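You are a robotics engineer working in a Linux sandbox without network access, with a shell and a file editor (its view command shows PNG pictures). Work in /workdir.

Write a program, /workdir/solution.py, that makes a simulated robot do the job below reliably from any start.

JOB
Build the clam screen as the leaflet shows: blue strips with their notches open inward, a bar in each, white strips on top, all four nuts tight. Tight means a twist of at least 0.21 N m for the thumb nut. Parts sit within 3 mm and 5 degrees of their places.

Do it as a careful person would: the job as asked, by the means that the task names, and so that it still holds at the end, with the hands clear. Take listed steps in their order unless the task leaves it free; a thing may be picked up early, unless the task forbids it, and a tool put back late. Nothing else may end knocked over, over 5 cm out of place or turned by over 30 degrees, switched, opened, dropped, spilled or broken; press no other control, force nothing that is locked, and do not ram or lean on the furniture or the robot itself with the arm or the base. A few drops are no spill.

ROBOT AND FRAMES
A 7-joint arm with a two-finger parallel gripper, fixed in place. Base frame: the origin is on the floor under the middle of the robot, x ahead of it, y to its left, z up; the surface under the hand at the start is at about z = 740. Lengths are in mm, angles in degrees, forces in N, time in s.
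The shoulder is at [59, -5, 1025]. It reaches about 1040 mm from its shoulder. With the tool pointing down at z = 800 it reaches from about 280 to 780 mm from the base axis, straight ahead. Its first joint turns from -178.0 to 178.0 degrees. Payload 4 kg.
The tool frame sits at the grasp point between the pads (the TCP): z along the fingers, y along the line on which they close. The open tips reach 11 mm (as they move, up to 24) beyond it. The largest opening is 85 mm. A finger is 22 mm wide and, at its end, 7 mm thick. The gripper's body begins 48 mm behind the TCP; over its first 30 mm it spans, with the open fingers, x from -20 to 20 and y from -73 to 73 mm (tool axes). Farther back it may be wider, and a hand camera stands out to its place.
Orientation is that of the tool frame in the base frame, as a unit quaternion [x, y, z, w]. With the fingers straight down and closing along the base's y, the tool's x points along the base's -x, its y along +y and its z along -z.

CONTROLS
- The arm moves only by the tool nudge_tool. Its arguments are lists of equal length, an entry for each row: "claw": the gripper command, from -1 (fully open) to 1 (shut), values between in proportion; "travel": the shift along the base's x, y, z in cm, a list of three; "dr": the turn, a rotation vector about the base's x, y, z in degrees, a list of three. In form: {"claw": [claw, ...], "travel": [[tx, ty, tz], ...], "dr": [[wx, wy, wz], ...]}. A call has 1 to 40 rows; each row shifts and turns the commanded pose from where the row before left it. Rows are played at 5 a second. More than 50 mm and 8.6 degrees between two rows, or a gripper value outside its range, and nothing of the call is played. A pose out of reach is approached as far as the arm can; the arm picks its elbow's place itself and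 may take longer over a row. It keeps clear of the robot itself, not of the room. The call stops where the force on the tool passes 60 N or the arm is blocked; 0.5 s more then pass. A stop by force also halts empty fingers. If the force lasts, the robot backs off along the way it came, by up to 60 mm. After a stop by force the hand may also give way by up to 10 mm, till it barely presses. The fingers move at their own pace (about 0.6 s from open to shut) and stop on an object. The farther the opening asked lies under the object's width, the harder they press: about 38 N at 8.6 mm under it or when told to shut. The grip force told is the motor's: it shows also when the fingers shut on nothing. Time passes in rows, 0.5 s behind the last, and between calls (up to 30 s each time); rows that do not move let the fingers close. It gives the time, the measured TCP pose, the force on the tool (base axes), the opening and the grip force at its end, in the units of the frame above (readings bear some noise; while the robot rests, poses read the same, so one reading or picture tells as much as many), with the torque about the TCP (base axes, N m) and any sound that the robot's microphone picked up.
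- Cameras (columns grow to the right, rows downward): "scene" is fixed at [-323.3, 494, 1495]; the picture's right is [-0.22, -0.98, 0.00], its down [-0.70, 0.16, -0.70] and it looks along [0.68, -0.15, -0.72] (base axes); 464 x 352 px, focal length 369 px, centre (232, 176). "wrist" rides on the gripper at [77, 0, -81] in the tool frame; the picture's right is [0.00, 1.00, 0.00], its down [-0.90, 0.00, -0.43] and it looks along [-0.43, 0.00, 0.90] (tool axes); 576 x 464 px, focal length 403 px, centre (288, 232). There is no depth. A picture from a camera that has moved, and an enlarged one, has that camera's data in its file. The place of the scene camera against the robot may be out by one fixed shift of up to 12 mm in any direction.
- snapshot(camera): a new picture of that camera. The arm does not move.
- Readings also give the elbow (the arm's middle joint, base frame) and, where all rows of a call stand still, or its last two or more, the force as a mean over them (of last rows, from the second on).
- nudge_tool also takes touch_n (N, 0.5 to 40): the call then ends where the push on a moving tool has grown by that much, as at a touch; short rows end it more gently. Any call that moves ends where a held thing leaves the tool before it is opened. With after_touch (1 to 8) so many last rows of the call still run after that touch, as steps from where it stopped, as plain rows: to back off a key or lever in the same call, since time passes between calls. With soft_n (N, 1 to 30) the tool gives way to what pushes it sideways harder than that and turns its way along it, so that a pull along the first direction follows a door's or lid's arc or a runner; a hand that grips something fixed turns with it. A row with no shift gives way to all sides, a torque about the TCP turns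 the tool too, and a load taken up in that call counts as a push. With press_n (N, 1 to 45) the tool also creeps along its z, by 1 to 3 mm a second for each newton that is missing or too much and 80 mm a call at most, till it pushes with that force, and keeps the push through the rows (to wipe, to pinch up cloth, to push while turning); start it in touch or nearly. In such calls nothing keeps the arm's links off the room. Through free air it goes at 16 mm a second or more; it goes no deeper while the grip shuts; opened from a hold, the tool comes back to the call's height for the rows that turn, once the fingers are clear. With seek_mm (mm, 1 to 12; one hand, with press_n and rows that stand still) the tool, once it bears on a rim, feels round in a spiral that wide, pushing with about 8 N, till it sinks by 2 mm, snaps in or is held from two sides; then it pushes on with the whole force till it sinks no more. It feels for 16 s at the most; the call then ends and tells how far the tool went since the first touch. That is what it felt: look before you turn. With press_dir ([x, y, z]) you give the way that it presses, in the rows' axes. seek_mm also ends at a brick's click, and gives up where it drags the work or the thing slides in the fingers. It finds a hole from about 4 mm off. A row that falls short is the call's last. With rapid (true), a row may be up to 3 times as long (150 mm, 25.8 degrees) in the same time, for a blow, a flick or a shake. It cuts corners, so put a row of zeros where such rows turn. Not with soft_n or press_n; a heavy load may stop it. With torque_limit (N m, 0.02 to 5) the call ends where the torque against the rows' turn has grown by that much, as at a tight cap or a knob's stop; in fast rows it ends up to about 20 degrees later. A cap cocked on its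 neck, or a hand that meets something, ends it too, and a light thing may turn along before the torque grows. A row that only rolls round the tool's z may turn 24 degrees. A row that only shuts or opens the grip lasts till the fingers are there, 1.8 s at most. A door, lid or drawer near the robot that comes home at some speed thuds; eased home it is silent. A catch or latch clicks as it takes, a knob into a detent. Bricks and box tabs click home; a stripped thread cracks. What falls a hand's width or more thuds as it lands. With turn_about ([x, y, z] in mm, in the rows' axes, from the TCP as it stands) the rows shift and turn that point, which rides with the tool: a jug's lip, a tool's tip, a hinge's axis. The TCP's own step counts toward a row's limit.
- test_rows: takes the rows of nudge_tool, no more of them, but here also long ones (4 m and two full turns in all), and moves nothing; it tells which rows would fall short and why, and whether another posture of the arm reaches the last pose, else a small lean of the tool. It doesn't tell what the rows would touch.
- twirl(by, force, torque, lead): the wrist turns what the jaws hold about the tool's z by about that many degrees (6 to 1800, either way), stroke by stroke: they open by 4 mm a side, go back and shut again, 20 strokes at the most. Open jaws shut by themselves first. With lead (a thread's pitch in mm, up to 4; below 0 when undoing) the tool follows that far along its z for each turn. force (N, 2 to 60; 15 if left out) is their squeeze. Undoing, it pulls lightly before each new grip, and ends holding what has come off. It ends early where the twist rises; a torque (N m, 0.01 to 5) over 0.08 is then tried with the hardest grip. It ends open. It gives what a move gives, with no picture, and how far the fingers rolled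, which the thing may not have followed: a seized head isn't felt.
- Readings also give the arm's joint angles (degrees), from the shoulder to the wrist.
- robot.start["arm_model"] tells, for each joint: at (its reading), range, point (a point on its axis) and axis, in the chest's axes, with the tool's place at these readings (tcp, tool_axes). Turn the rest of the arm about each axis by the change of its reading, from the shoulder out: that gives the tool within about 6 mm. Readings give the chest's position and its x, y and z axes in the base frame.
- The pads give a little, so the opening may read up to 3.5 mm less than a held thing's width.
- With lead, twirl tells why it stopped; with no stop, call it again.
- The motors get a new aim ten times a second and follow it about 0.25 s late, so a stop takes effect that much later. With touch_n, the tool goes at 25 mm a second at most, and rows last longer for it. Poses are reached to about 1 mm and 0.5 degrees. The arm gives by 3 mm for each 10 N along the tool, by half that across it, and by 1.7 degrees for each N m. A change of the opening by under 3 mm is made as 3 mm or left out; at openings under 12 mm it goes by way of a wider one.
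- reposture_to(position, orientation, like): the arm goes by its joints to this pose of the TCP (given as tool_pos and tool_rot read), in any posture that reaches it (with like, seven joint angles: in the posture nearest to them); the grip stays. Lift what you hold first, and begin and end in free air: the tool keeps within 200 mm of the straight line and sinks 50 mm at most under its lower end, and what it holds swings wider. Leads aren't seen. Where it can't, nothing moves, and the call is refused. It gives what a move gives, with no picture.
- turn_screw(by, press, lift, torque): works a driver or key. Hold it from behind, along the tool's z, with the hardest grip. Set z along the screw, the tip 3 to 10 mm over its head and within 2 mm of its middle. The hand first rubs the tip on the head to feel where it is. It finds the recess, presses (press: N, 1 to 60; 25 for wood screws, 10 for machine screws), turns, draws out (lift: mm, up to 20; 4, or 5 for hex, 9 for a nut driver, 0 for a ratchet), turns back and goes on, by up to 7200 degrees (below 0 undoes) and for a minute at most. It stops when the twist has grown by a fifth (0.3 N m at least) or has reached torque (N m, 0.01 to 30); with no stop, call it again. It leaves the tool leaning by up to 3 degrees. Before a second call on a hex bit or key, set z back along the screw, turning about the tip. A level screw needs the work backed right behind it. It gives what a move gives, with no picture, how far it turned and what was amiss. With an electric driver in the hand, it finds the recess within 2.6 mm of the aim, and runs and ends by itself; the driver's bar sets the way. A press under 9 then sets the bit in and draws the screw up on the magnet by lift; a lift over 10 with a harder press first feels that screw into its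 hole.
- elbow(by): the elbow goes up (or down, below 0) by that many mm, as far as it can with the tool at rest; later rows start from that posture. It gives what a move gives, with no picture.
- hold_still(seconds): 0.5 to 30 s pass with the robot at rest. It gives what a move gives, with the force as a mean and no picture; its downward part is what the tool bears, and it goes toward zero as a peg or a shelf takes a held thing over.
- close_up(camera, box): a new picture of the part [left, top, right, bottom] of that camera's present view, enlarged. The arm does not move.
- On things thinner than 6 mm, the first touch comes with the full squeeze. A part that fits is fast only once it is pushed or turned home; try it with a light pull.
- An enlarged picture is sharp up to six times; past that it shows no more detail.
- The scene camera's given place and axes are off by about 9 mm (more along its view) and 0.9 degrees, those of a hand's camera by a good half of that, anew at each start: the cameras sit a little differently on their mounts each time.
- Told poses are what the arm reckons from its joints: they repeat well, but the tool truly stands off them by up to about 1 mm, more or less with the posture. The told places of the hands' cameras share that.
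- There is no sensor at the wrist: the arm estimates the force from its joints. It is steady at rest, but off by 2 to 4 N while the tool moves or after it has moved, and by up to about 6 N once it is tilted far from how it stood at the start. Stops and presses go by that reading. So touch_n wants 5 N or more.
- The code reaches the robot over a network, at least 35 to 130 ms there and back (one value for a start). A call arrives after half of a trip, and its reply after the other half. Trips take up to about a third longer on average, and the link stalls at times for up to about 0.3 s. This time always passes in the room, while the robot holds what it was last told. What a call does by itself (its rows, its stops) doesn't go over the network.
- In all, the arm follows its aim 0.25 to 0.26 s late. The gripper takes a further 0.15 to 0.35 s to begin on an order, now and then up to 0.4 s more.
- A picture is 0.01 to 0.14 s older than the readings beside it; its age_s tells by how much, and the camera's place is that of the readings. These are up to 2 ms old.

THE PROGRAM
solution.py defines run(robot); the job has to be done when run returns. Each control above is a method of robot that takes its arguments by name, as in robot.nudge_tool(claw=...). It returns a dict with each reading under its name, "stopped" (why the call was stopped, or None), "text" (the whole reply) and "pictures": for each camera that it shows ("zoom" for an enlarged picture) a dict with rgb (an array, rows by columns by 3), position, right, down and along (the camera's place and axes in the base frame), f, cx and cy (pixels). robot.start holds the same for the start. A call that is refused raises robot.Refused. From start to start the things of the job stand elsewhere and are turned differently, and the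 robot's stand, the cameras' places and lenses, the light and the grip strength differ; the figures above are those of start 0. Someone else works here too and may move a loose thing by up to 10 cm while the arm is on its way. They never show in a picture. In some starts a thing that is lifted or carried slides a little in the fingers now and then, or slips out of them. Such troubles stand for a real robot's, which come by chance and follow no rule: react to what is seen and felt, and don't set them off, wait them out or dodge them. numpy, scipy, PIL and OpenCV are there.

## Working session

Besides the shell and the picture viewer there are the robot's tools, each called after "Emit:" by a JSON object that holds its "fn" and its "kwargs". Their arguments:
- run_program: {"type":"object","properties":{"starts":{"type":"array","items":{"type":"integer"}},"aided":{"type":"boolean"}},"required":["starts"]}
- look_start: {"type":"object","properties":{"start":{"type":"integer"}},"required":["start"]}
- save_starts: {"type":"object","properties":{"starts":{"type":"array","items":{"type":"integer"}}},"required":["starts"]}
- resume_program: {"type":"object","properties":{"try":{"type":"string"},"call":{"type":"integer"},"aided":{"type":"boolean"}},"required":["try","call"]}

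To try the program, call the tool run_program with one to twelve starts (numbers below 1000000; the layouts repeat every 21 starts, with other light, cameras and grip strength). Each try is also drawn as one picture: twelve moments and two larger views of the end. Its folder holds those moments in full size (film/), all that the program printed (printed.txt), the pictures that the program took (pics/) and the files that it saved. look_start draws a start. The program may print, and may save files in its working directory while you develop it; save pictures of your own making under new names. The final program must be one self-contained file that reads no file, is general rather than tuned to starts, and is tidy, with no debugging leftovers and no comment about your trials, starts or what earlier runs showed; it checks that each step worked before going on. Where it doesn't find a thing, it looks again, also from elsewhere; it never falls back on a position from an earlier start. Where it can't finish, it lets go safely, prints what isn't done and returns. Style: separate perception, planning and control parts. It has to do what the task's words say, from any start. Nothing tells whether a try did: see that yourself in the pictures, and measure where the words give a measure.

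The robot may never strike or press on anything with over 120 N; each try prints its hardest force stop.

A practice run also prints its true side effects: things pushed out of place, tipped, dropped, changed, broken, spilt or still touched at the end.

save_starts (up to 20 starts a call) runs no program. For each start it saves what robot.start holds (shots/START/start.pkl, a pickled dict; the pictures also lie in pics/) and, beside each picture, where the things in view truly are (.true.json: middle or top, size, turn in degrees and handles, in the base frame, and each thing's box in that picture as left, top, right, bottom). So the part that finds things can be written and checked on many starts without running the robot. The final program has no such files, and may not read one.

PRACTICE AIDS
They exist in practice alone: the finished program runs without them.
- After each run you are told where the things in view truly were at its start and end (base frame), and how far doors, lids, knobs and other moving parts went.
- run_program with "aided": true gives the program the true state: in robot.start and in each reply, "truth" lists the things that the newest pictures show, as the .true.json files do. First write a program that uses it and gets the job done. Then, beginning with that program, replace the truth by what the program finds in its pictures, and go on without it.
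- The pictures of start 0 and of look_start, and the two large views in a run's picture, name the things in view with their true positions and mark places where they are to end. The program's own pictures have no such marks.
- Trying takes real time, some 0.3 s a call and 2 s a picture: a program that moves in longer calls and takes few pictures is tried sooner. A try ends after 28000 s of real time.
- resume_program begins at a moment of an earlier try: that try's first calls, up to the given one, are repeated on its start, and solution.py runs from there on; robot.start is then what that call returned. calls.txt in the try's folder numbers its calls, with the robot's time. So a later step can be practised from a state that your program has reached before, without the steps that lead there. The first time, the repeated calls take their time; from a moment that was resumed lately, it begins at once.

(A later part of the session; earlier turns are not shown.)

```bash
cd /workdir && cat src/20_gauge.py
```

```text
def straight_edge(start, end, outward, count):
    """Model points of an edge, as rows of (place, outward normal, direction)."""
    along = np.subtract(end, start) / np.linalg.norm(np.subtract(end, start))
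    return np.array([(point, outward, along) for point in np.linspace(start, end, count)], float)


def hole_edge(middle, radius):
    spokes = unit(np.arange(0.0, 360.0, 15.0))
    return np.stack([middle + radius * spokes, -spokes, np.cross(UP, spokes)], 1)


FRAME_EDGES = np.concatenate(
    [straight_edge((-156, side * y, RAIL_TOP - 0.7), (156, side * y, RAIL_TOP - 0.7), (0, side * out, 0), 79)
     for side in (-1, 1) for y, out in ((RAIL_INNER, -1), (FRAME_HALF[1], 1))]
    + [straight_edge((side * x, -reach, PLATE_TOP - 0.5), (side * x, reach, PLATE_TOP - 0.5), (side * out, 0, 0), 40)
       for side in (-1, 1) for x, out, reach in ((PLATE_INNER, -1, 60), (FRAME_HALF[0], 1, 96))])


class Trace:
    """Where model edges really lie in a view: the steepest drop of a tone outward of each point."""

    def __init__(self, view, tone, pose, edges, reach, least=0.1):
        spots = view.project(pose(edges[:, 0]))
        along = view.project(pose(edges[:, 0] + edges[:, 2])) - spots
        across = np.c_[-along[:, 1], along[:, 0]] / (np.linalg.norm(along, axis=1)[:, None] + 1e-9)
        outward = view.project(pose(edges[:, 0] + edges[:, 1])) - spots
        across *= np.sign((outward * across).sum(1))[:, None]
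        steps = np.arange(-reach - 1.25, reach + 1.3, 0.25)
        profile, seen = view.read(tone, spots[:, None] + across[:, None] * steps[:, None])
        drop = (profile[:, :-8] - profile[:, 8:]) * (seen[:, :-8] & seen[:, 8:])
        rows, peak = np.arange(len(edges)), drop[:, 1:-1].argmax(1) + 1
        before, at, after = (drop[rows, peak + k] for k in (-1, 0, 1))
        offset = steps[4:-4][peak] + 0.125 * (before - after) / np.minimum(before - 2 * at + after, -1e-6)
        self.in_sight = seen[:, np.abs(steps) <= 2].all(1)
        self.found = self.in_sight & (at > least) & (at >= before) & (at >= after)
        self.view, self.points, self.across = view, edges[self.found, 0], across[self.found]
        self.pixels = (spots + across * offset[:, None])[self.found]

    def misses(self, pose, camera=None):
        return ((self.view.project(pose(self.points), camera) - self.pixels) * self.across).sum(1)

    def agreeing(self, pose, tolerance=1.2):
        """For each model point, whether an edge was found where this pose has it."""
        agree = self.found.copy()
        agree[self.found] = np.abs(self.misses(pose)) < tolerance
        return agree


def robust_fit(misses, spread, start, scale):
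    """The parameters that best explain pixel misses; spread is how far each is expected to stray."""
    spread, x = np.array(spread, float), np.array(start, float)
    for _ in range(3):
        miss = misses(x)
        slopes = np.array([(misses(x + step) - miss) / 1e-3 for step in np.diag(spread * 1e-3)]).T
        change = np.zeros(len(x))
        for _ in range(4):
            weighted = slopes.T / (scale ** 2 + (miss + slopes @ change) ** 2)
            change = -np.linalg.solve(weighted @ slopes + np.eye(len(x)), weighted @ miss + x / spread)
        x += change * spread
    return x


def fit_edges(view, tone, guess, edges, spread, reaches, least=0.1):
    """The pose near guess at which the edges fit the view, and the last trace."""
    x = np.zeros(6)
    for reach in reaches:
        trace = Trace(view, tone, guess @ Pose.step(x), edges, reach, least)
        x = robust_fit(lambda six: trace.misses(guess @ Pose.step(six)), spread, x, max(0.5, reach / 4))
    return guess @ Pose.step(x), trace


class Gauge:
    """Measures things whose place is roughly known, to a fraction of a millimetre."""

    FIXED = 1e-3

    def __init__(self, view):
        self.view = view

    def frame(self, guess, covers, doubt=1.5):
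        """The frame's pose from the edges that the covering parts leave in sight."""
        view = self.view.without(covers)
        reach = doubt * 3 * view.focal / (view.camera.p[2] - TABLE - RAIL_TOP)
        spread = (doubt, doubt, self.FIXED, self.FIXED, self.FIXED, doubt / 5)
        pose, trace = fit_edges(view, view.tones["steel"], guess, FRAME_EDGES, spread, (reach + 2, reach / 2 + 2, 2))
        agreeing, ends = trace.agreeing(pose), trace.in_sight & (FRAME_EDGES[:, 1, 0] != 0)
        if agreeing.sum() < max(10, 0.45 * trace.in_sight.sum()) or agreeing[ends].sum() < 0.4 * ends.sum() - 5:
            raise Trouble("the frame is not where it was")
        return Pose.level(*pose.p[:2], TABLE, pose.heading)

    def part(self, part, held):
        """The pose of a part that lies level, or that is held and may have slid or tipped."""
        measure = {"blue": self._strip, "white": self._strip, "bar": self._bar, "nut": self._nut}[part.kind]
        return measure(part, held)

    def _plan_view(self, image, pose, xs, ys, z):
        return self.view.read(image, self.view.project(pose(plan_grid(xs, ys, z))))

    def _hole(self, tone, pose, middle, radius, reach):
        """The pose shifted so that middle lies on the darkest round hole nearby, and its contrast."""
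        cell, rim = 0.25, radius + 2.5
        xs, ys = (np.arange(-r - rim, r + rim + 0.01, cell) for r in reach)
        values, seen = self._plan_view(tone, pose, middle[0] + xs, middle[1] + ys, middle[2])
        if not seen.any():
            return pose, 0.0
        around = np.arange(-rim, rim + 0.01, cell)
        distance = np.hypot(around[:, None], around) - radius
        inside, outside = (distance > -1.6) & (distance < 0), (distance > 0) & (distance < 1.6)
        kernel = (outside / outside.sum() - inside / inside.sum()).astype(np.float32)
        whole = cv2.filter2D(seen.astype(np.float32), -1, np.abs(kernel) / 2, borderType=cv2.BORDER_CONSTANT)
        contrast = cv2.filter2D(values, -1, kernel) * (whole > 0.97)
        i, j = np.unravel_index(contrast.argmax(), contrast.shape)
        return pose @ Pose((xs[i], ys[j], 0)), float(contrast[i, j])

    def _strip(self, part, held):
        length, width, height = SIZE[part.kind]
        tone, hole = self.view.tones[part.kind], np.array([STUD_X, 0, height])
        face, seen = self._plan_view(tone, part.pose, np.arange(100.0, 156), np.arange(-8.0, 9), height)
        top = np.percentile(face[seen], 75) if seen.any() else 0
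        if top < 0.3:
            raise Trouble(f"no {part.kind} strip where it should be")
        pose, contrast = self._hole(ramp(tone / top, 0.55, 0.95).astype(np.float32), part.pose, hole, STRIP_HOLE, (25, 6))
        if contrast < 0.3:
            raise Trouble(f"the {part.kind} strip's hole is not in sight")
        edges = np.concatenate([hole_edge(hole, STRIP_HOLE), self._strip_side(part, -1), self._strip_side(part, 1)])
        spread = (3, 3, 6, 0.3, 4, 2) if held else (3, 3, 0.5, self.FIXED, self.FIXED, 3)
        pose, trace = fit_edges(self.view, tone / top, pose, edges[edges[:, 0, 0] > 0], spread, (10, 5, 2, 2))
        if trace.agreeing(pose).sum() < max(30, 0.45 * trace.in_sight.sum()):
            raise Trouble(f"the {part.kind} strip's edges don't fit")
        return pose

    @staticmethod
    def _strip_side(part, side):
        """The level stretches of a strip's upper edge on one side."""
        length, width, height = SIZE[part.kind]
        end, y = length / 2 - 2, side * width / 2
        runs = [(-end, end, height)]
        if part.kind == "blue":
            runs = [(-end, -TEETH_END - 3, height), (TEETH_END + 3, end, height)]
            runs += ([(4 - TEETH_END, TEETH_END - 4, TOOTH_TOP)] if side == part.wall
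                     else [(x + 9, x + 22, TOOTH_TOP) for x in NOTCHES[:-1]])
        return np.concatenate([straight_edge((x0, y, z), (x1, y, z), (0, side, 0), int((x1 - x0) / 2)) for x0, x1, z in runs])

    def _bar_sides(self, pose, start):
        """The outline of a bar's bright middle as the camera sees it."""
        length, _, height = SIZE["bar"]
        _, y, z = pose.inverse(self.view.camera.p) - height / 2 * UP
        return np.concatenate([
            straight_edge((start, *(4.2 * out + (0, height / 2))), (length / 2 - 4, *(4.2 * out + (0, height / 2))), (0, *out), 40)
            for out in np.array([(z, -y), (-z, y)]) / np.hypot(y, z)])

    def strip_lift(self, part):
        """How far the higher end of a strip stands off this pose, in a slanted view; None if it isn't there."""
        far_side = -np.sign(part.pose.inverse(self.view.camera.p)[1])
        spread = (self.FIXED, 0.4, 8, self.FIXED, 4, 0.1)
        pose, trace = fit_edges(self.view, self.view.tones[part.kind], part.pose, self._strip_side(part, far_side),
                                spread, (16, 7, 4, 2))
        if trace.agreeing(pose, 1.5).sum() < max(20, 0.5 * trace.in_sight.sum()):
            return None
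        ends = lattice((-STUD_X, STUD_X), 0, 0)
        return float(np.abs(pose(ends) - part.pose(ends))[:, 2].max())

    def wall_beyond(self, bar):
        """How much blue wall shows beyond the worse end of a bar, from above; None if the bar isn't there.

        A bar that rests on a wall instead of in the notch hides it.
        """
        half, cell, tones = SIZE["bar"][0] / 2, 0.25, self.view.tones
        body, _ = self._plan_view(tones["grey"], bar.pose, np.arange(6 - half, half - 6), np.arange(-3, 3.1, 0.5), 5.0)
        if body.mean() < 0.5:
            return None
        widths, top = [], TOOTH_TOP + SEAT["blue"] - SEAT["bar"]
        for end in (-1, 1):
            blue, _ = self._plan_view(tones["blue"] / tones["light"], bar.pose, end * (half + np.arange(-5, 9, cell)),
                                      np.arange(-10, 10.1, 0.5), top)
            teeth = np.median(blue[:20, [0, 1, -2, -1]])
            widths.append((blue[:, 8:-8] > 0.5 * max(teeth, 0.3)).sum(0).min() * cell)
        return float(min(widths))

    def _bar(self, part, held):
        grey, (length, _, height) = self.view.tones["grey"], SIZE["bar"]
        shoulder, cell = length / 2 - 1, 0.5
        xs, ys = np.arange(shoulder - 50, shoulder + 30, cell), np.arange(-15, 15.1, cell)
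        values, seen = self._plan_view(grey, part.pose, xs, ys, height - 2)
        across = np.convolve(values[:60].mean(0), np.r_[-np.ones(8), np.ones(17), -np.ones(8)], "valid")
        middle = across.argmax() + 16
        beyond = np.convolve((values[:, middle - 4:middle + 5].mean(1) < 0.5) & seen[:, middle], np.ones(4), "valid") == 4
        if not beyond.any() or beyond.argmax() < 30:
            raise Trouble("no bar end where it should be")
        pose = part.pose @ Pose((xs[beyond.argmax()] - length / 2, ys[middle], 0))
        sides = [self._bar_sides(pose, -30)]
        ends = [straight_edge((shoulder, side * 2.8, 8.8), (shoulder, side * 3.4, 8.8), (1, 0, 0), 4) for side in (-1, 1)]
        spread = (3, 3, self.FIXED, self.FIXED, self.FIXED, 1 if held else 3)
        pose, trace = fit_edges(self.view, grey, pose, np.concatenate(ends + sides), spread, (7, 4, 3))
        agree = trace.agreeing(pose, 2.5)
        if agree[:8].sum() < 3 or agree.sum() < 0.4 * trace.in_sight.sum():
            raise Trouble("the bar's edges don't fit")
        return pose

    def _nut(self, part, held):
        light, hole = np.minimum(self.view.tones["light"], 0.8), np.array([0, 0, SIZE["nut"][2]])
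        face, seen = self._plan_view(light, part.pose, np.arange(-9.0, 10), np.arange(-9.0, 10), hole[2])
        tone = np.minimum(light / np.median(face), 1.15).astype(np.float32)
        pose, contrast = self._hole(tone, part.pose, hole, NUT_HOLE, (8, 3 if held else 8))
        if contrast < 0.12:
            raise Trouble("no nut where it should be")
        spread = (2, 2) + (self.FIXED,) * 4
        return fit_edges(self.view, tone, pose, hole_edge(hole, NUT_HOLE), spread, (3, 2), 0.05)[0]

    def wall_side(self, pose):
        """The side of a blue strip, +1 or -1 in its own y, on which the notches are closed."""
        xs = np.arange(-TEETH_END + 4, TEETH_END - 4, 1.0)
        roughness = []
        for side in (-1, 1):
            light, seen = self._plan_view(self.view.tones["light"], pose, xs, side * np.array([8.0, 8.5, 9.0]), TOOTH_TOP)
            waves = [np.exp(2j * np.pi * k * xs / (NOTCHES[1] - NOTCHES[0])) for k in (1, 2, 3)]
            weight = seen.all(1)
            if weight.sum() < 90:
                raise Trouble("too little of the blue strip is in sight")
            swing = (light.mean(1) - light[weight].mean()) * weight
            roughness.append(np.linalg.norm([swing @ wave for wave in waves]) / weight.sum())
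        if max(roughness) < 1.5 * min(roughness):
            raise Trouble("can't tell which way the notches open")
        return 1 if roughness[1] < roughness[0] else -1


ON_TABLE = 0.03  # weight of the guess that a fallen part lies on the table, against that of one line of sight


def triangulate(sightings):
    """A part's place in space from (view, level part) pairs, the first from above and the others from its sides."""
    view, first = sightings[0]
    local, length, half = first.pose.inverse, SIZE[first.kind][0], SIZE[first.kind][2] / 2
    eyes = local([view.camera.p for view, _ in sightings])
    normals = np.array([np.cross(*(local(part.axis) - eye)) for eye, (_, part) in zip(eyes, sightings)])
    normals = np.vstack([normals / np.linalg.norm(normals, axis=1)[:, None], ON_TABLE * UP])
    anchors = np.vstack([eyes, local((0, 0, TABLE + half))])
    near, far = (np.r_[x, np.linalg.lstsq(normals[:, 1:], (normals * (anchors - (x, 0, 0))).sum(1), rcond=None)[0]]
                 for x in (-length / 2, length / 2))
    middle, along = (near + far) / 2, (far - near) / np.linalg.norm(far - near)
    rises = np.array([near[2], far[2]]) - half
    middle[0] = ((eyes[0, 0] - (near[0], far[0])) * rises).mean() / (eyes[0, 2] - half)
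    turn = euler("ZY", bearing(along), -np.degrees(np.arcsin(along[2])))
    return first.at(first.pose @ Pose(middle, turn) @ Pose(-half * UP))


def disc_cover(eye, points, radius, low, high):
    """How far an upright disc hides each of these points from the eye, or lies behind it."""
    rays = points - eye
    enter, leave = (eye[:2] + rays[:, :2] * (z - eye[2]) / rays[:, 2:] for z in (low, high))
    way = leave - enter
    share = np.clip(-(enter * way).sum(1) / (way * way).sum(1), 0, 1)
    return ramp(np.linalg.norm(enter + share[:, None] * way, axis=1), radius + 0.6, radius - 0.6)


def meeting_point(sightings):
    """Where the lines of sight to a part's middle come closest to each other."""
    eyes = np.array([view.camera.p for view, _ in sightings])
    rays = np.array([part.axis.mean(0) for _, part in sightings]) - eyes
    across = [np.eye(3) - np.outer(ray, ray) / (ray @ ray) for ray in rays] + [ON_TABLE ** 2 * np.outer(UP, UP)]
    return np.linalg.solve(sum(across), sum(block @ anchor for block, anchor in zip(across, [*eyes, TABLE * UP])))


def nut_lie(sightings):
    """A nut's true pose: of the ways it can rest, the one whose dark wheel and brass hub fit the views best."""
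    half = SIZE["nut"][2] / 2
    start = np.maximum(meeting_point(sightings), (-np.inf, -np.inf, TABLE + half))
    steps = np.arange(-24.0, 24.1, 1.2)
    points = start + lattice(steps, steps, 0)
    samples = []
    for view, _ in sightings:
        colours, seen = Chart(view).colours(points)
        light = view.read(view.tones["light"], view.project(points[seen]))[0]
        green, dark, brass = (colours[seen, CLASSES.index(name)] for name in ("green", "dark", "brass"))
        dark = np.maximum(ramp(dark, 0.5, 0.95), ramp(light, 0.42, 0.32) * (1 - brass))
        weight = np.maximum(green + dark + brass, 0.25).clip(max=1)  # other colours may lie in front of the nut
        samples.append((view.camera.p, points[seen], dark, brass, weight))

    def misfit(middle, turn):
        local, total = (Pose(middle, turn) @ Pose(-half * UP)).inverse, 0.0
        for camera, places, dark, brass, weight in samples:
            eye = local(camera)
            hub, wheel = (disc_cover(eye, local(places), *disc) for disc in (HUB, WHEEL))
            hub, wheel = (hub * (1 - wheel), wheel) if eye[2] > HUB[2] else (hub, wheel * (1 - hub))
            total += weight @ ((wheel - dark) ** 2 + 6 * (hub - brass) ** 2)
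        return total

    tipped = np.degrees(np.arctan2(HUB[2], WHEEL[0] - HUB[0]))
    turns = [np.eye(3), euler("y", 180)] + [euler("ZY", heading, tilt)
                                            for heading in range(0, 360, 15) for tilt in (tipped, 90)]
    bounds = start[:, None] + [(-12, 12), (-12, 12), (max(-20, TABLE + half - 2 - start[2]), 15)]
    search = {"method": "Nelder-Mead", "bounds": bounds,
              "options": {"initial_simplex": start + 3 * np.eye(4, 3), "xatol": 0.3, "fatol": 2.0}}
    fit, turn = min(((minimize(misfit, start, (turn,), **search), turn) for turn in turns),
                    key=lambda item: item[0].fun)
    return Part("nut", Pose(fit.x, turn) @ Pose(-half * UP))


class Eye:
    """The wrist camera; learns how it really sits on the hand."""

    def __init__(self, robot, arm):
        self.robot, self.arm = robot, arm
        self.offset = np.zeros(3)
        self.table_colour = np.array([115, 175, 125], np.float32)
        self.nominal = self.mount = arm.pose.inverse @ told_pose(robot.start["pictures"]["wrist"])

    def look(self):
        picture = self.robot.snapshot(camera="wrist")["pictures"]["wrist"]
        return View(picture, self, self.arm.pose, self.arm.width)

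    def tie_to_arm(self, views):
        """Splits the gap between told camera places and arm readings into mount and fixed offset."""
        rows = np.vstack([np.c_[v.reading.R, np.eye(3)] for v in views] + [np.eye(6)[3:] * [[0.1], [0.1], [1.0]]])
        gaps = np.concatenate([v.told.p - v.reading.p for v in views] + [np.zeros(3)])
        place, self.offset = np.linalg.lstsq(rows, gaps, rcond=None)[0].reshape(2, 3)
        turn = Rotation.from_matrix([v.reading.R.T @ v.told.R for v in views]).mean().as_matrix()
        self.nominal, self.mount = Pose(place, turn), Pose(place, turn) @ self.nominal.inverse @ self.mount

    def calibrate(self, views, frame, reaches):
        """Fits the camera's mount and the bare frame's pose to these views; returns the latter."""
        x = np.r_[(self.nominal.inverse @ self.mount).p,
                  Rotation.from_matrix(self.nominal.R.T @ self.mount.R).as_rotvec(degrees=True), 0, 0, 0]

        def unpack(values):
            return self.nominal @ Pose.step(values[:6]), frame @ Pose.level(*values[6:8], 0, values[8])

        def misses(values):
            mount, pose = unpack(values)
            return np.concatenate([trace.misses(pose, tool @ mount) for trace, tool in zip(traces, tools)])

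        tools, pose = [view.tool for view in views], frame
        for reach in reaches:
            pixels = [max(2.0, reach * view.focal / (view.camera.p[2] - TABLE)) for view in views]
            traces = [Trace(view, view.tones["steel"], pose, FRAME_EDGES[::2], r) for view, r in zip(views, pixels)]
            x = robust_fit(misses, (8, 8, 8, 0.5, 0.5, 0.5, 20, 20, 5), x, max(0.5, max(pixels) / 4))
            self.mount, pose = unpack(x)
        if any(trace.agreeing(pose).sum() < 0.5 * trace.in_sight.sum() for trace in traces):
            raise Trouble("the frame looks different from view to view")
        return pose


CELL = 10
SURROUNDINGS = plan_grid(np.arange(-500, 1400, CELL), np.arange(-1000, 1400, CELL), TABLE)


class Scene:
    """What is known of the things on the table; fitted parts are kept in the frame's axes."""

    def __init__(self):
        self.frame = self.leaflet = self.table = self.bare = None
        self.loose, self.fitted = [], []

    @property
    def covers(self):
        return [part.within(self.frame) for part in self.fitted]

    def of_kind(self, kind):
        return [part for part in self.loose if part.kind == kind]

    def forget(self, part):
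        self.loose = [other for other in self.loose if other is not part]

    def inset(self, points):
        """How far inside the table's edge these points lie."""
        return -(np.asarray(points)[..., :2] @ self.table[:, :2].T + self.table[:, 2]).max(-1)

    def note_fixtures(self, views):
        """Finds the frame, the leaflet and the table's edge; returns whether all were seen."""
        found = [[item for view in views for item in Chart(view).find(kind)] for kind in ("frame", "leaflet")]
        if all(found):
            self.frame, self.leaflet = (max(items, key=lambda item: item[0])[1] for items in found)
            self._note_table(views)
        return all(found)

    def _note_table(self, views):
        """Takes the largest green area for the bare table, and its hull for the table's edge."""
        green = np.zeros(SURROUNDINGS.shape[:2], np.uint8)
        for view in views:
            classes, seen = Chart(view).colours(SURROUNDINGS)
            green |= cv2.erode((seen & (classes[..., 0] > 0.9)).astype(np.uint8), np.ones((2, 2), np.uint8))
        _, labels = cv2.connectedComponents(green)
        self.bare = labels == np.bincount(labels.ravel())[1:].argmax() + 1
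        self.table = ConvexHull(SURROUNDINGS[self.bare, :2]).equations

    def note_covered_table(self):
        """Counts the table under the frame, the strips and the nuts as bare, since these may be gone later."""
        for box in [frame_area(self.frame)] + [part.box for part in self.loose if part.kind != "bar"]:
            self.bare |= box.distances(SURROUNDINGS) < 25

    def parts_in(self, view, kind):
        """The parts of this kind that are seen to lie flat on the table or in the rack."""
        chart = Chart(view.without(self.covers), self.inset)
        parts = [Part(kind, pose, 0, score) for score, pose in chart.find(kind)]
        for part in parts:
            if kind == "bar" and chart.share("grey", part.pose(lattice((-RACK_RAIL, RACK_RAIL), (-11, 11), 10))) > 0.6:
                part.pose = part.pose.moved(RACK_LIFT * UP)
        return [part for part in parts if self._plausible(part)]

    def note_parts(self, view):
        """Renews the loose parts from a view; returns those that it shows whole."""
        view, whole = view.without(self.covers), []
        self.loose = [part for part in self.loose if not view.shows(part.outline(4))]
        for part in (part for kind in SIZE for part in self.parts_in(view, kind)):
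            twins = [other for other in self.of_kind(part.kind) if same_place(part.kind, other.pose, part.pose)]
            shown = view.shows(part.outline(4))
            if shown or all(part.score > twin.score for twin in twins):
                self.loose = [other for other in self.loose if other not in twins] + [part]
                whole += [part] * shown
        return whole

    def stranger_in(self, view, kind, near=None, within=None):
        """A part of this kind that is none of the known ones, as it would lie if level; None if there is none."""
        known = [part for part in self.loose + self.covers if part.kind == kind]
        chart = Chart(view.without(known + end_plates(self.frame) * (kind == "bar")), self.inset, FALLEN)
        parts = [Part(kind, pose, 0, score) for lift in (0, 18, 36) for score, pose in chart.find(kind, near, within, lift)]
        parts = [part for part in parts if self._plausible(part) and not self._is_rack(part)]
        return max(parts, key=lambda part: part.score, default=None)

    def lying_flat(self, views, part):
        """The loose part that this one is, if it is seen to lie on the table the right way up; otherwise None."""
        slack = {"white": 9, "nut": 7}.get(part.kind, 4)
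        for other in (other for view in views for other in self.parts_in(view, part.kind)):
            if span(other.pose.p, part.pose.p) < 12 and part.pose.tilt < 4 and (part.axis - other.axis)[:, 2].mean() < slack:
                return other
        return None

    def _is_rack(self, part):
        """Whether a find is one of the rails that the loose bars lie on."""
        ends = [bar.pose.inverse(part.axis)[:, 0] for bar in self.of_kind("bar") if bar.pose.p[2] > TABLE + 1]
        return part.kind == "bar" and any(np.abs(xs - side * RACK_RAIL).max() < 20 for xs in ends for side in (-1, 1))

    def _plausible(self, part):
        """Whether a find lies on the table and not behind the leaflet; at the very edge it has to be a clear one."""
        x, y, _ = self.leaflet.inverse(part.pose.p)
        on_table = self.inset(part.pose.p) > (0 if part.score > 0.86 else 15)
        return on_table and (x < 0 or abs(y) > LEAFLET_HALF + 0.2 * x)
```

```bash
cd /workdir && cat src/30_plan.py src/40_arm.py
```

```text
# ------------------------------------------------------------------ planning

TRANSIT = TABLE + 105.0
HOVER = 26.0
OPENINGS = {"blue": (40, 34, 30), "white": (40, 34, 30), "bar": (24, 20), "nut": (44, 38)}
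MARKS = {"blue": (STUD_X, 15.2), "white": (STUD_X, 10.0), "bar": (91.5, 10.0)}
PITCHES = (0, -7, 7, -14, 14, -20, 20)
ROLLS = {"blue": (0, -7, 7), "white": (0, -7, 7), "bar": (0, -8, 8, -15, 15), "nut": (0,)}
SWING = (-30, -20, -10, 0, 15, 25, 35, 45, 55)
ROOM = {"blue": 24.0, "white": 24.0, "bar": 40.0, "nut": 24.0}
ROOM_SLACK = 10.0
TIP_HEIGHT = {"blue": 2.7, "white": 2.5, "bar": -0.7, "nut": 5.5}

SURVEY = ([(azimuth, 560, 1290, 0, 34, 0) for azimuth in (96, 68, 40, 12, -16, -44)]
          + [(azimuth, 455, 1200, 0, 8, 0) for azimuth in (-40, -6, 28, 62, 96)])


def seats():
    """All places to fill, in the frame's axes and in the leaflet's order."""
    rails = [Part(kind, Pose((0, side * STUD_Y, SEAT[kind])), side * (kind == "blue"))
             for kind in ("blue", "white") for side in (1, -1)]
    bars = [Part("bar", Pose.level(x, 0, SEAT["bar"], 90)) for x in NOTCHES]
    nuts = [Part("nut", Pose((x * STUD_X, y * STUD_Y, STUD_TOP - NUT_ENTRY)))
            for x, y in ((1, 1), (-1, -1), (-1, 1), (1, -1))]
    return rails[:2] + bars + rails[2:] + nuts


def beside(seat):
    """Where a held part waits so that one picture shows both it and the frame, in the frame's axes."""
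    inward = -np.sign(seat.pose.p[1]) * np.array([0.0, 1.0, 0.0])
    shift = {"bar": (25, 0), "nut": (-40, 0)}.get(seat.kind, (25, 45))
    return seat.pose.moved(shift[0] * seat.pose.R[:, 0] + shift[1] * inward).at_height(STUD_TOP + 12)


def finger_points(opening):
    inner, tip = opening / 2, fingertip(opening)
    levels = ((tip, 0), (tip, 7), (tip / 2, 10), (0, 0), (-8, 14), (-16, 23), (-25, 32), (-36, 36))
    return np.vstack([lattice((-11, 0, 11), (-inner - y, inner + y), z) for z, y in levels])


HAND_BODY = np.vstack([
    lattice((-20, 20), np.linspace(-73, 73, 7), (-48, -78)),
    lattice((55, 80, 102), (-25, 0, 25), (-68, -112)),
    *[50 * unit(np.arange(0.0, 360.0, 30.0)) - depth * UP for depth in (100, 160, 220, 300)]])


def frame_boxes(frame):
    boxes = end_plates(frame)
    for half in (frame, frame @ Pose.level(heading=180)):
        boxes.append(Box(half, (-FRAME_HALF[0], RAIL_INNER, 0), (*FRAME_HALF, RAIL_TOP)))
        boxes += [Box(half @ Pose((x, STUD_Y, 0)), (-4, -4, 0), (4, 4, STUD_TOP)) for x in (-STUD_X, STUD_X)]
    return boxes


def leaflet_boxes(leaflet):
    board = leaflet @ Pose(R=euler("y", np.degrees(np.arctan2(LEAFLET_DEPTH, LEAFLET_TOP))))
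    return [Box(board, (0, -LEAFLET_HALF, 0), (80, LEAFLET_HALF, np.hypot(LEAFLET_DEPTH, LEAFLET_TOP))),
            Box(leaflet, (0, -LEAFLET_HALF, 0), (LEAFLET_DEPTH + 20, LEAFLET_HALF, 12))]


def swept(frame, goal, margin=0.0):
    """The areas that the frame covers on its way to goal."""
    return [frame_area(frame.toward(goal, share), margin) for share in np.linspace(0, 1, 5)]


ROBOT_BASE = Box(Pose(), (-200, -80, 0), (125, 240, 1100))


@dataclass
class Grasp:
    """How to take a part and where it then goes; sight, pick and hold are the tool in the part's axes."""
    part: Part
    sight: Pose
    pick: Pose
    hold: Pose
    opening: float
    seat: Part


class Reach:
    """What the arm can do, from its link lengths, with the elbow up."""

    def __init__(self, start):
        model = start["arm_model"]
        points = np.array(model["point"] + [model["tcp"]]) + start["chest position"]
        self.shoulder = np.r_[points[0, :2], points[1, 2]]
        self.upper, self.fore, self.hand = np.linalg.norm(points[[3, 5, 7]] - points[[1, 3, 5]], axis=1)
        self.shortfalls = []

    def azimuth(self, point):
        return bearing(point - self.shoulder)

    def joints(self, tool):
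        """The joint angles for a pose, or None if the wrist is too far or too near."""
        wrist = tool((0, 0, -self.hand)) - self.shoulder
        distance, radial = np.linalg.norm(wrist), unit(bearing(wrist))
        if not 280 < distance < self.upper + self.fore - 12:
            return None
        rise = np.arcsin(wrist[2] / distance) + np.arccos(
            (self.upper ** 2 + distance ** 2 - self.fore ** 2) / (2 * self.upper * distance))
        upper, sideways = np.cos(rise) * radial + np.sin(rise) * UP, np.cross(UP, radial)
        forearm = (wrist - self.upper * upper) / self.fore
        x, y, z = tool.R.T
        return np.degrees([np.arctan2(radial[1], radial[0]), np.pi / 2 - rise, 0, np.arccos(upper @ forearm),
                           np.arctan2(z @ sideways, z @ np.cross(sideways, forearm)), np.arccos(z @ forearm),
                           np.arctan2(y @ forearm, x @ forearm)])

    def excess(self, joints):
        """By how many degrees a posture goes beyond what the arm follows reliably."""
        if joints is None:
            return 60.0
        lean, swing, bend = joints[1], abs(joints[4]), joints[5]
        return max(0.0, (10 - lean) / 4, swing - 65, 12 - bend, bend - 108)

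    def effort(self, tool):
        """How awkward a pose is: 0 when easy, more where the arm has fallen short, infinite when out of reach."""
        joints = self.joints(tool)
        if self.excess(joints) > 0:
            return np.inf
        elbow, swing, bend, twist = np.abs(joints[3:])
        strain = (ramp(elbow, 36, 21) + ramp(elbow, 130, 140) + ramp(swing, 30, 65) + ramp(bend, 30, 12)
                  + ramp(twist, 135, 180) + ramp(twist, 110, 150) * ramp(bend, 80, 100))
        failures = sum(np.linalg.norm(tool.p - other.p) < 90 and np.linalg.norm(tool.turn_to(other)) < 25
                       for other in self.shortfalls)
        return float(2 * strain + twist / 200 + 5 * failures)

    def stance(self, tool, twist_near=0.0):
        """(azimuth, radius, height, twist, pitch, roll) of a pose."""
        azimuth = self.azimuth(tool.p)
        heading, pitch, roll = hand_angles(tool)
        twist = twist_near + wrap(heading - azimuth - twist_near)
        return np.array([azimuth, span(tool.p, self.shoulder), tool.p[2], twist, pitch, roll])

    def pose(self, stance):
        azimuth, radius, height, twist, pitch, roll = stance
        return hand_pose(self.shoulder + radius * unit(azimuth), azimuth + twist, pitch, roll).at_height(height)


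class Planner:
    """Chooses viewpoints, grasps, routes and resting places that are in reach and clear."""

    def __init__(self, scene, eye, reach):
        self.scene, self.eye, self.reach = scene, eye, reach
        self.failed_picks = []

    def obstacles(self, but=None):
        scene, boxes = self.scene, [ROBOT_BASE]
        if scene.leaflet:
            boxes += leaflet_boxes(scene.leaflet)
        if scene.frame:
            boxes += frame_boxes(scene.frame) + [part.box for part in scene.covers]
        return boxes + [part.box for part in scene.loose if part is not but]

    def clearance(self, tools, opening, held=None, but=None, boxes=None):
        own = np.vstack([HAND_BODY, finger_points(opening)] + ([held.outline(count=21)] if held else []))
        points = np.vstack([tool(own) for tool in tools])
        return min(box.distance(points) for box in boxes or self.obstacles(but))

    # routes

    def routes(self, start, wrist_angle, goal, opening, held):
        """Ways from start to goal, up to carrying height, round the robot and down; the clear ones or the best."""
        a = self.reach.stance(start, wrist_angle)
        b = self.reach.stance(goal, a[3])
        if abs(b[3]) > 185:
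            b = self.reach.stance(goal)
        first, last = (np.r_[s[:2], max(s[2], TRANSIT), s[3:]] for s in (a, b))
        wanted = min(12.0, self.clearance([self.reach.pose(s) for s in (first, last)], opening, held) - 1)
        rated = []
        for via in self._detours(first, last, held):
            poses = self._through([first, *via, last])
            merit = min(wanted, self.clearance(poses, opening, held))
            merit -= 5 * max(self.reach.excess(self.reach.joints(pose)) for pose in poses[1:] or poses)
            rated.append((merit, self._through([a, first, *via, last, b])[1:] or [goal]))
            if merit >= wanted:
                yield rated[-1][1]
        rated.sort(key=lambda item: -item[0])
        yield from (route for merit, route in rated if rated[0][0] - 3 < merit < wanted)

    @staticmethod
    def _detours(first, last, held):
        yield []
        for height, radius in ((0, 520), (0, 450), (0, 380), (0, 600), (TABLE + 200, 480), (TABLE + 330, 520)):
            out, back = (np.r_[s[0], radius, max(s[2], height), s[3], s[4:] * bool(held)] for s in (first, last))
            yield [out, back]
            yield [out, np.r_[out[:3], back[3:]], back]
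            yield [out, np.r_[back[:3], out[3:]], back]
            yield [np.r_[out[:3], back[3:]]]

    def _through(self, stances):
        poses = [self.reach.pose(stances[0])]
        for a, b in zip(stances, stances[1:]):
            azimuth, radius, height, twist, pitch, roll = b - a
            length = np.linalg.norm((np.radians(azimuth) * max(a[1], b[1]), radius, height))
            count = int(np.ceil(max(length / 42, np.hypot(azimuth + twist, np.hypot(pitch, roll)) / 7.5) - 1e-3))
            poses += [self.reach.pose(a + (b - a) * k / count) for k in range(1, count + 1)]
        return poses

    # viewpoints

    def viewpoint(self, points, distance, heading, slants=(), held=None):
        """A pose that shows these points, or else their middle part, with little turning from heading.

        It looks down from above, or aslant along one of the level directions in slants.
        """
        middle = (points.min(0) + points.max(0)) / 2
        for share in (1.0, 0.85, 0.7, 0.5):
            options = self._viewpoints(middle, share * (points - middle), distance, heading, slants)
            for cost, tool in sorted(options, key=lambda option: option[0]):
                if cost < np.inf and self.clearance([tool], FULL_OPENING, held) > 20:
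                    return tool
        raise Trouble("there is no place to look from")

    def _viewpoints(self, middle, offsets, distance, heading, slants):
        asides = (0, -0.4, 0.4) if slants else (0,)
        for turn, pitch, aside in itertools.product(range(-180, 180, 20), range(-25, 46, 10), asides):
            hand = hand_pose((0, 0, 0), heading + turn, pitch)
            camera = hand @ self.eye.mount
            ray = camera.R @ (aside, -0.19, 1) / np.linalg.norm((aside, 0.19, 1))
            slant = min((4 * abs(ray @ way - 0.42) for way in slants), default=np.hypot(*ray[:2]))
            for farther in (1.0, 1.2, 1.45):
                tool = hand.moved(middle - farther * distance * ray - camera.p)
                local = (tool @ self.eye.mount).inverse(middle + offsets)
                right, down = (local[:, :2] / local[:, 2:]).T
                if np.abs(right).max() < 0.62 and -0.52 < down.min() and down.max() < 0.15:
                    yield self.reach.effort(tool) + 3 * slant + 2 * farther + abs(turn) / 250, tool
                    break

    def calibration_poses(self):
        """Poses that show the frame's nearest corners from close by, with the hand turned different ways."""
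        corners = self.scene.frame(lattice((-STUD_X + 20, STUD_X - 20), (-STUD_Y + 15, STUD_Y - 15), RAIL_TOP))
        corner = min(corners, key=lambda point: abs(span(point, self.reach.shoulder) - 470))
        poses = []
        for twist, distance, pitch in ((0, 220, 15), (-100, 190, 10), (-100, 135, 0), (100, 135, 0), (100, 190, 10)):
            hand = hand_pose((0, 0, 0), self.reach.azimuth(corner) + twist, pitch)
            camera = hand @ self.eye.mount
            tool = hand.moved(corner - distance * camera.R @ (0, -0.15, 0.99) - camera.p)
            tool = tool.at_height(max(tool.p[2], TRANSIT))
            if self.reach.effort(tool) < np.inf and self.clearance([tool], FULL_OPENING) > 15:
                poses.append(tool)
        return poses

    def upright(self, point, heading):
        """The easier of the two upright tool poses at this point that lie along heading."""
        return min((hand_pose(point, heading + turn) for turn in (0, 180)), key=self.reach.effort)

    # grasps

    def can_take(self, part, seat):
        """Whether a part can be taken for this seat as it lies, and hasn't been missed there twice."""
        with contextlib.suppress(Trouble):
            return self.misses_on(part) < 2 and bool(self.grasp([part], seat))
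        return False

    def easiest(self, parts, seat):
        try:
            return self.grasp(parts, seat)[0]
        except Trouble:
            return min(parts, key=lambda part: abs(span(part.pose.p, self.reach.shoulder) - 500))

    def tool_on(self, part, pitch, roll, opening):
        """The tool in a part's axes: the tips low on it, and its hole or end in the camera's sight."""
        hand = hand_pose((0, 0, 0), 0, pitch, roll)
        tip = hand((0, 0, fingertip(SIZE[part.kind][1])))
        lowest = hand(finger_points(opening))[:, 2].min()
        floor = 1.5 - (RACK_LIFT if part.pose.p[2] > TABLE + 1 and part.kind == "bar" else 0)
        z = max(TIP_HEIGHT[part.kind] - tip[2] - (part.kind == "nut") * 0.15 * abs(pitch), floor - lowest)
        pad = hand((0, 0, (z - SIZE[part.kind][2] * 0.6) / -hand.R[2, 2]))
        if part.kind == "nut":
            return hand.moved((-pad[0], -pad[1], z))
        farthest = 26.0 if part.kind == "bar" else 95.0
        x = min(self.sighting(part, hand.at_height(z)).p[0], farthest - pad[0])
        return hand.moved((x, -pad[1], z))

    def sighting(self, part, tool):
        """The tool shifted along a part until the part's hole or end is well inside the picture."""
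        if part.kind not in MARKS:
            return tool
        mark_x, mark_z = MARKS[part.kind]
        camera = tool @ self.eye.mount
        ray = camera.R @ (0, -0.42, 1)
        return tool.moved((mark_x - camera.p[0] - ray[0] * (camera.p[2] - mark_z) / -ray[2], 0, 0))

    def grasp(self, parts, seat=None):
        """The easiest way to take one of these parts such that it can then go to this seat."""
        kind, options = parts[0].kind, []
        turns = range(0, 360, 30) if kind == "nut" else (0, 180)
        for pitch in PITCHES:
            hold = self.tool_on(parts[0], pitch, 0, OPENINGS[kind][0])
            ways = [(self._seat_effort(way, hold), way) for way in map(seat.turned, turns)] if seat else [(0, None)]
            for part, turn, roll in itertools.product(parts, turns, ROLLS[kind]):
                turned = part.turned(turn)
                cost, way = min((item for item in ways if not (seat and turned.wall) or item[1].wall == turned.wall),
                                key=lambda item: item[0])
                if cost < np.inf:
                    tool = turned.pose @ self.tool_on(part, pitch, roll, OPENINGS[kind][0])
                    cost += (abs(pitch) / 7) ** 1.5 / 2 + abs(roll) / (10 if kind == "bar" else 2.5)
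< truncated lines 298-318 >
...turn).pose @ hold.moved((shift - hold.p[0], 0, 0))
                options.append((abs(pitch) / 10 + abs(roll) / 5 + (shift / 60) ** 2, tool, opening))
        return self._roomiest(options)

    def righting_grasp(self, nut):
        """The tool pose and opening for taking a fallen nut, and the pitch to swing to before letting it go.

        The swing leaves the nut to drop upright, or from upside down onto its rim. Where there is no room
        for that, the nut is only carried off as it lies.
        """
        tilt, middle, options = nut.pose.tilt, nut.pose((0, 0, np.mean(WHEEL[1:]))), []
        floor = max(TABLE, nut.pose(nut_outline())[:, 2].min() - 5)
        for turn, first in itertools.product(range(0, 360, 15), SWING):
            heading = bearing(nut.pose.R[:, 2]) + turn
            hand = hand_pose((0, 0, 0), heading, first)
            tool = hand.moved(middle - hand((0, 0, fingertip(2 * WHEEL[0]) - 9)))
            tool = tool.moved(max(0, floor + 1.5 - tool(finger_points(2 * WHEEL[0]))[:, 2].min()) * UP)
            skew = 8 * abs(hand.R[:, 1] @ nut.pose.R[:, 2])
            for last in SWING:
                left = (hand_pose((0, 0, 0), heading, last) @ hand.inverse @ nut.pose).tilt
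                gains = left < 25 or left < tilt - 72
                if gains or last == first:
                    cost = skew + (left / 10 if gains else 10 + tilt / 20) + (abs(first) + abs(last)) / 40
                    options += [(cost, tool, opening, last) for opening in (44, 38, 33)]
        return self._roomiest(options)

    def _roomiest(self, options):
        """The best of (cost, tool, opening, ...) once effort and lack of room count too; without its cost."""
        rated = [(cost + max(self.reach.effort(tool), self.reach.effort(tool.at_height(TRANSIT)))
                  + self._doubt(tool) - opening / 10, tool, opening, *rest) for cost, tool, opening, *rest in options]
        best, least = None, np.inf
        for cost, tool, opening, *rest in sorted(rated, key=lambda option: option[0]):
            if cost >= least:
                break
            cost += 2 * max(0, 4 - self.clearance([tool.moved(rise * UP) for rise in (0, 8, HOVER)], opening))
            if cost < least:
                best, least = (tool, opening, *rest), cost
        if best is None:
            raise Trouble("can't reach the fallen part")
        return best

    def misses_on(self, part):
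        """How many picks have failed where this part lies."""
        return sum(part.box.distance(np.r_[failed.p[:2], part.axis[:, 2].mean()]) < 12 for failed in self.failed_picks)

    def _doubt(self, tool):
        """Extra cost of a pick for each that failed at the same place, more so if it was turned the same."""
        return sum(1 + (np.linalg.norm(tool.turn_to(failed)) < 5)
                   for failed in self.failed_picks if span(tool.p, failed.p) < 18)

    def _seat_effort(self, seat, hold):
        frame = self.scene.frame
        tools = [frame @ seat.pose @ hold, frame @ beside(seat) @ hold]
        if self.clearance(tools, OPENINGS[seat.kind][0], boxes=leaflet_boxes(self.scene.leaflet)) < 8:
            return np.inf
        return max(self.reach.effort(tool) for tool in tools + [tools[0].at_height(TRANSIT)])

    # moving the frame, and things out of its way

    def workable(self, frame, spare=0.0):
        """Whether the upright hand can turn right round over each stud."""
        for stud in frame(lattice((-STUD_X, STUD_X), (-STUD_Y, STUD_Y), SEAT["nut"] + 28)):
            outward = unit(self.reach.azimuth(stud))
            for shift in (spare * outward + 30 * UP, -spare * outward):
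                if np.isinf(self.reach.effort(hand_pose(stud + shift, bearing(outward)))):
                    return False
            sweep = stud + 106 * unit(np.arange(0.0, 360.0, 10.0)) + 68 * UP
            if leaflet_boxes(self.scene.leaflet)[0].distance(sweep) < 8 + spare:
                return False
        return True

    def frame_move(self):
        """The workable place that the frame can be drawn to most easily, with only nuts in the way."""
        frame, best, least = self.scene.frame, None, np.inf
        steps = lattice(np.arange(-200, 201, 8), np.arange(-200, 201, 8), np.arange(-27, 28, 3))
        lengths = np.linalg.norm(steps * (1, 1, 2.5), axis=1)
        for k in np.argsort(lengths):
            if lengths[k] > least:
                break
            goal = Pose.level(*(frame.p[:2] + steps[k, :2]), TABLE, frame.heading + steps[k, 2])
            corners = goal(lattice(*[(-half, half) for half in FRAME_HALF], 0))
            if self.scene.inset(corners).min() > 5 and self.workable(goal, 8.0):
                cost = lengths[k] + sum(4 * lack if lack <= ROOM_SLACK else 40 if part.kind == "nut" else np.inf
                                        for part, lack in self._crowding(goal))
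                if cost < least:
                    best, least = goal, cost
        if best is None:
            raise Trouble("found no place for the frame within reach")
        return best

    def _crowding(self, goal):
        """Each loose part, with how much of the room beside it the frame would take on its way to goal."""
        areas = swept(self.scene.frame, goal)
        for part in self.scene.loose:
            gaps = [area.distance(part.outline()) for area in areas]
            yield part, max(0.0, min(gaps[0], ROOM[part.kind]) - min(gaps))

    def in_the_way(self, goal):
        return [part for part, lack in self._crowding(goal) if lack > ROOM_SLACK]

    def frame_hold(self, goal):
        """How to draw the frame toward goal: the tool in the frame's axes, the width gripped, the place reached.

        A bare frame is led by a rail. One with parts on it is towed by an end plate, and trails behind that.
        """
        frame, options = self.scene.frame, []
        if self.scene.fitted:
            width = FRAME_HALF[0] - PLATE_INNER
            for end in lattice((-PLATE_INNER - width / 2, PLATE_INNER + width / 2), 0, 0):
                place = Pose.level(*goal(end), bearing(end[0] * (goal(end) - frame(-0.6 * end)))) @ Pose(-end)
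                options += [(span(place(-end), goal(-end)) / 5 + abs(pitch) / 10, hand_pose(end + 40 * UP, heading, pitch), place)
                            for heading, pitch in itertools.product((90, 270), PITCHES)]
        else:
            width = FRAME_HALF[1] - RAIL_INNER
            options = [(abs(x) / 40, hand_pose((x, y, 30), heading), goal)
                       for x, y, heading in itertools.product((0, -40, 40, -80, 80), (-STUD_Y, STUD_Y), (0, 180))]
        rated = [(cost + max(self.reach.effort((at @ hold).at_height(TRANSIT)) for at in (frame, place)), hold, place)
                 for cost, hold, place in options if self.clearance([frame @ hold], width + 16) > 3]
        cost, hold, place = min(rated, key=lambda option: option[0], default=(np.inf, None, None))
        if np.isinf(cost):
            raise Trouble("can't reach the frame")
        return hold, width, place

    def free_spot(self, held, frame):
        """A place on bare table for the held part, off the frame's way to this place; None if there is none."""
        best, least = None, np.inf
        for cost, x, y, heading in self._vacancies(held, frame):
            if cost >= least:
                break
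            place = Pose.level(x, y, TABLE, heading)
            tool = place @ held.pose.inverse
            cost += 1.5 * (self.reach.effort(tool.at_height(TRANSIT)) + self.reach.effort(tool))
            if cost < least and self.clearance([tool], OPENINGS[held.kind][0]) > 8:
                best, least = place, cost
        return best

    def _vacancies(self, held, frame):
        """Rows of (cost, x, y, heading) where a part could lie; the roomy ones near the frame first."""
        scene, around = self.scene, np.arange(-17, 18) * CELL
        room = np.min([box.distances(SURROUNDINGS) for box in self.obstacles() + swept(scene.frame, frame, 6.0)], 0)
        inset = scene.inset(SURROUNDINGS)
        merit = np.where(scene.bare & (room > 6) & (inset > 2), np.minimum(room, 38) + np.minimum(inset, 28), 0)
        radius, way = (np.linalg.norm((SURROUNDINGS - point)[..., :2], axis=-1) for point in (self.reach.shoulder, frame.p))
        rows = []
        for heading in range(0, 360, 15):
            footprint = held.at(Pose.level(heading=heading)).box.distances(plan_grid(around, around, 0)) < 9
            worst = cv2.erode(merit, footprint.astype(np.uint8))
            free = (worst > 0) & (330 < radius) & (radius < 770)
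            rows.append(np.c_[(way / 300 - worst / 8)[free], SURROUNDINGS[free, :2], np.full(free.sum(), heading)])
        rows = np.vstack(rows)
        return rows[rows[:, 0].argsort()]

# ------------------------------------------------------------------- control

class Arm:
    """Plays poses on the robot, and keeps track of the pose that it is commanded to."""

    ROWS = 40
    TOUCH = 8.0

    def __init__(self, robot):
        self.robot = robot
        self.opening, self.holding = FULL_OPENING, False
        self._read(robot.start)

    def _read(self, reply, aim=None):
        self.pose = Pose(reply["tool_pos"], Rotation.from_quat(reply["tool_rot"]).as_matrix())
        self.width, self.joints = reply["width"], reply["joint angles"]
        self.aim = self.pose if aim is None or reply["stopped"] else aim
        return reply

    def _rows(self, poses, openings):
        path = [self.aim] + poses
        return {"claw": [1 - 2 * opening / FULL_OPENING for opening in openings],
                "travel": [((b.p - a.p) / 10).tolist() for a, b in zip(path, poses)],
                "dr": [a.turn_to(b).tolist() for a, b in zip(path, poses)]}

    def _play(self, poses, openings=None, **options):
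        """Runs through the poses, a row each; returns why it was stopped, if it was."""
        openings = openings or [self.opening] * len(poses)
        self.holding &= openings[-1] == 0
        for k in range(0, len(poses), self.ROWS):
            path, grips = poses[k:k + self.ROWS], openings[k:k + self.ROWS]
            stopped = self._read(self.robot.nudge_tool(**self._rows(path, grips), **options), path[-1])["stopped"]
            self.opening = grips[-1]
            if (self.holding and self.width < 5) or "left the tool" in (stopped or ""):
                self.holding = False
                raise Slip("the part slipped out of the fingers")
            if stopped:
                return stopped
        return None

    @staticmethod
    def _line(start, goal, pace):
        count = max(np.linalg.norm(goal.p - start.p) / pace, np.linalg.norm(start.turn_to(goal)) / 7.5, 1)
        return [start.toward(goal, share) for share in np.linspace(0, 1, int(np.ceil(count)) + 1)[1:]]

    def passes(self, poses):
        """Whether the robot can follow these poses without reaching a joint's end or meeting its own body."""
        poses = poses[::-1][::len(poses) // self.ROWS + 1][::-1]
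        return "fall short" not in self.robot.test_rows(**self._rows(poses, [self.opening] * len(poses)))["text"]

    def follow(self, poses, opening=None):
        """Moves through free air and comes to rest; a new opening is taken at carrying height."""
        poses = self._line(self.aim, poses[0], 45) + poses[1:] + poses[-1:] * 2
        high = np.maximum.accumulate([pose.p[2] > TRANSIT - 2 for pose in poses])
        stopped = self._play(poses, [opening if up and opening is not None else self.opening for up in high])
        miss, turn = np.linalg.norm(self.pose.p - self.aim.p), np.linalg.norm(self.aim.turn_to(self.pose))
        self.aim = self.aim.toward(self.pose, 1.0 if miss > 2 or turn > 0.6 else 0.3)
        if stopped:
            raise Trouble(f"the arm was stopped: {stopped}")
        if miss > 12 or turn > 5:
            raise Shortfall("the arm fell short of its goal")

    def move(self, goal, pace=40.0):
        self.follow(self._line(self.aim, goal, pace))

    def rise(self, height, pace=25.0):
        self.move(self.aim.moved(height * UP), pace)

    def settle(self, goal, mark=(0, 0, 0)):
        """Brings this point of the tool exactly to goal; always from above, because of the joints' friction."""
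        above = goal.moved(8 * UP)
        for _ in range(5):
            self.follow(self._line(self.aim, above, 40) + self._line(above, goal, 4))
            if span(self.pose(mark), goal(mark)) < 0.55 and np.abs(self.pose.turn_to(goal)).max() < 0.2:
                return

    def feel(self, *goals, pace=4.0, force=TOUCH):
        """Moves gently through these poses; returns whether a touch ended the move."""
        poses = [pose for a, b in zip((self.aim,) + goals, goals) for pose in self._line(a, b, pace)]
        return bool(self._play(poses, touch_n=force))

    def lower_to(self, height, pace=4.0, force=TOUCH):
        return self.feel(self.aim.at_height(height), pace=pace, force=force)

    def seek(self, radius):
        """Presses down and feels round for a hole."""
        self._play([self.aim] * 4, press_n=9, seek_mm=radius, press_dir=[0, 0, -1])
        self.aim = self.pose

    def circle(self):
        """Moves in widening rounds, bearing down so slightly that the thing below isn't dragged along."""
        low = self.aim.moved(-1.2 * UP)
        rounds = np.linspace(0.7, 3.0, 36)[:, None] * unit(36.0 * np.arange(36))
        self._play([low.moved(shift) for shift in rounds] + [low] * 3)

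    def sway(self, reach):
        """Presses down lightly while the hand goes to and fro by this level vector."""
        shares = np.r_[0, 0:3, 3, 3:-3:-1, -3, -3:1, 0] / 3
        self._play([self.aim.moved(share * reach) for share in shares], press_n=8, press_dir=[0, 0, -1])
        self.aim = self.pose

    def grip(self, opening):
        """Opens or shuts the fingers; returns their width."""
        self._play([self.aim], [opening])
        self.holding = opening == 0 and self.width > 5
        return self.width

    @property
    def contorted(self):
        """Whether the elbow has wandered aside or the wrist has flipped."""
        return abs(self.joints[2]) > 35 or self.joints[5] < 0

    def straighten(self, joints):
        """Takes the posture nearest to these joint angles, if the robot finds a way; the tool ends where it is."""
        with contextlib.suppress(self.robot.Refused):
            self._read(self.robot.reposture_to(position=self.aim.p.tolist(), like=joints.tolist(),
                                               orientation=Rotation.from_matrix(self.aim.R).as_quat().tolist()))

    def twirl(self, torque):
        """Screws a nut on for some strokes; returns the turn and whether the torque was reached."""
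        reply = self._read(self.robot.twirl(by=1800, lead=THREAD, torque=torque))
        self.opening = self.width
        return abs(reply["fingers rolled"]), "torque asked for" in (reply["stopped"] or "")
```

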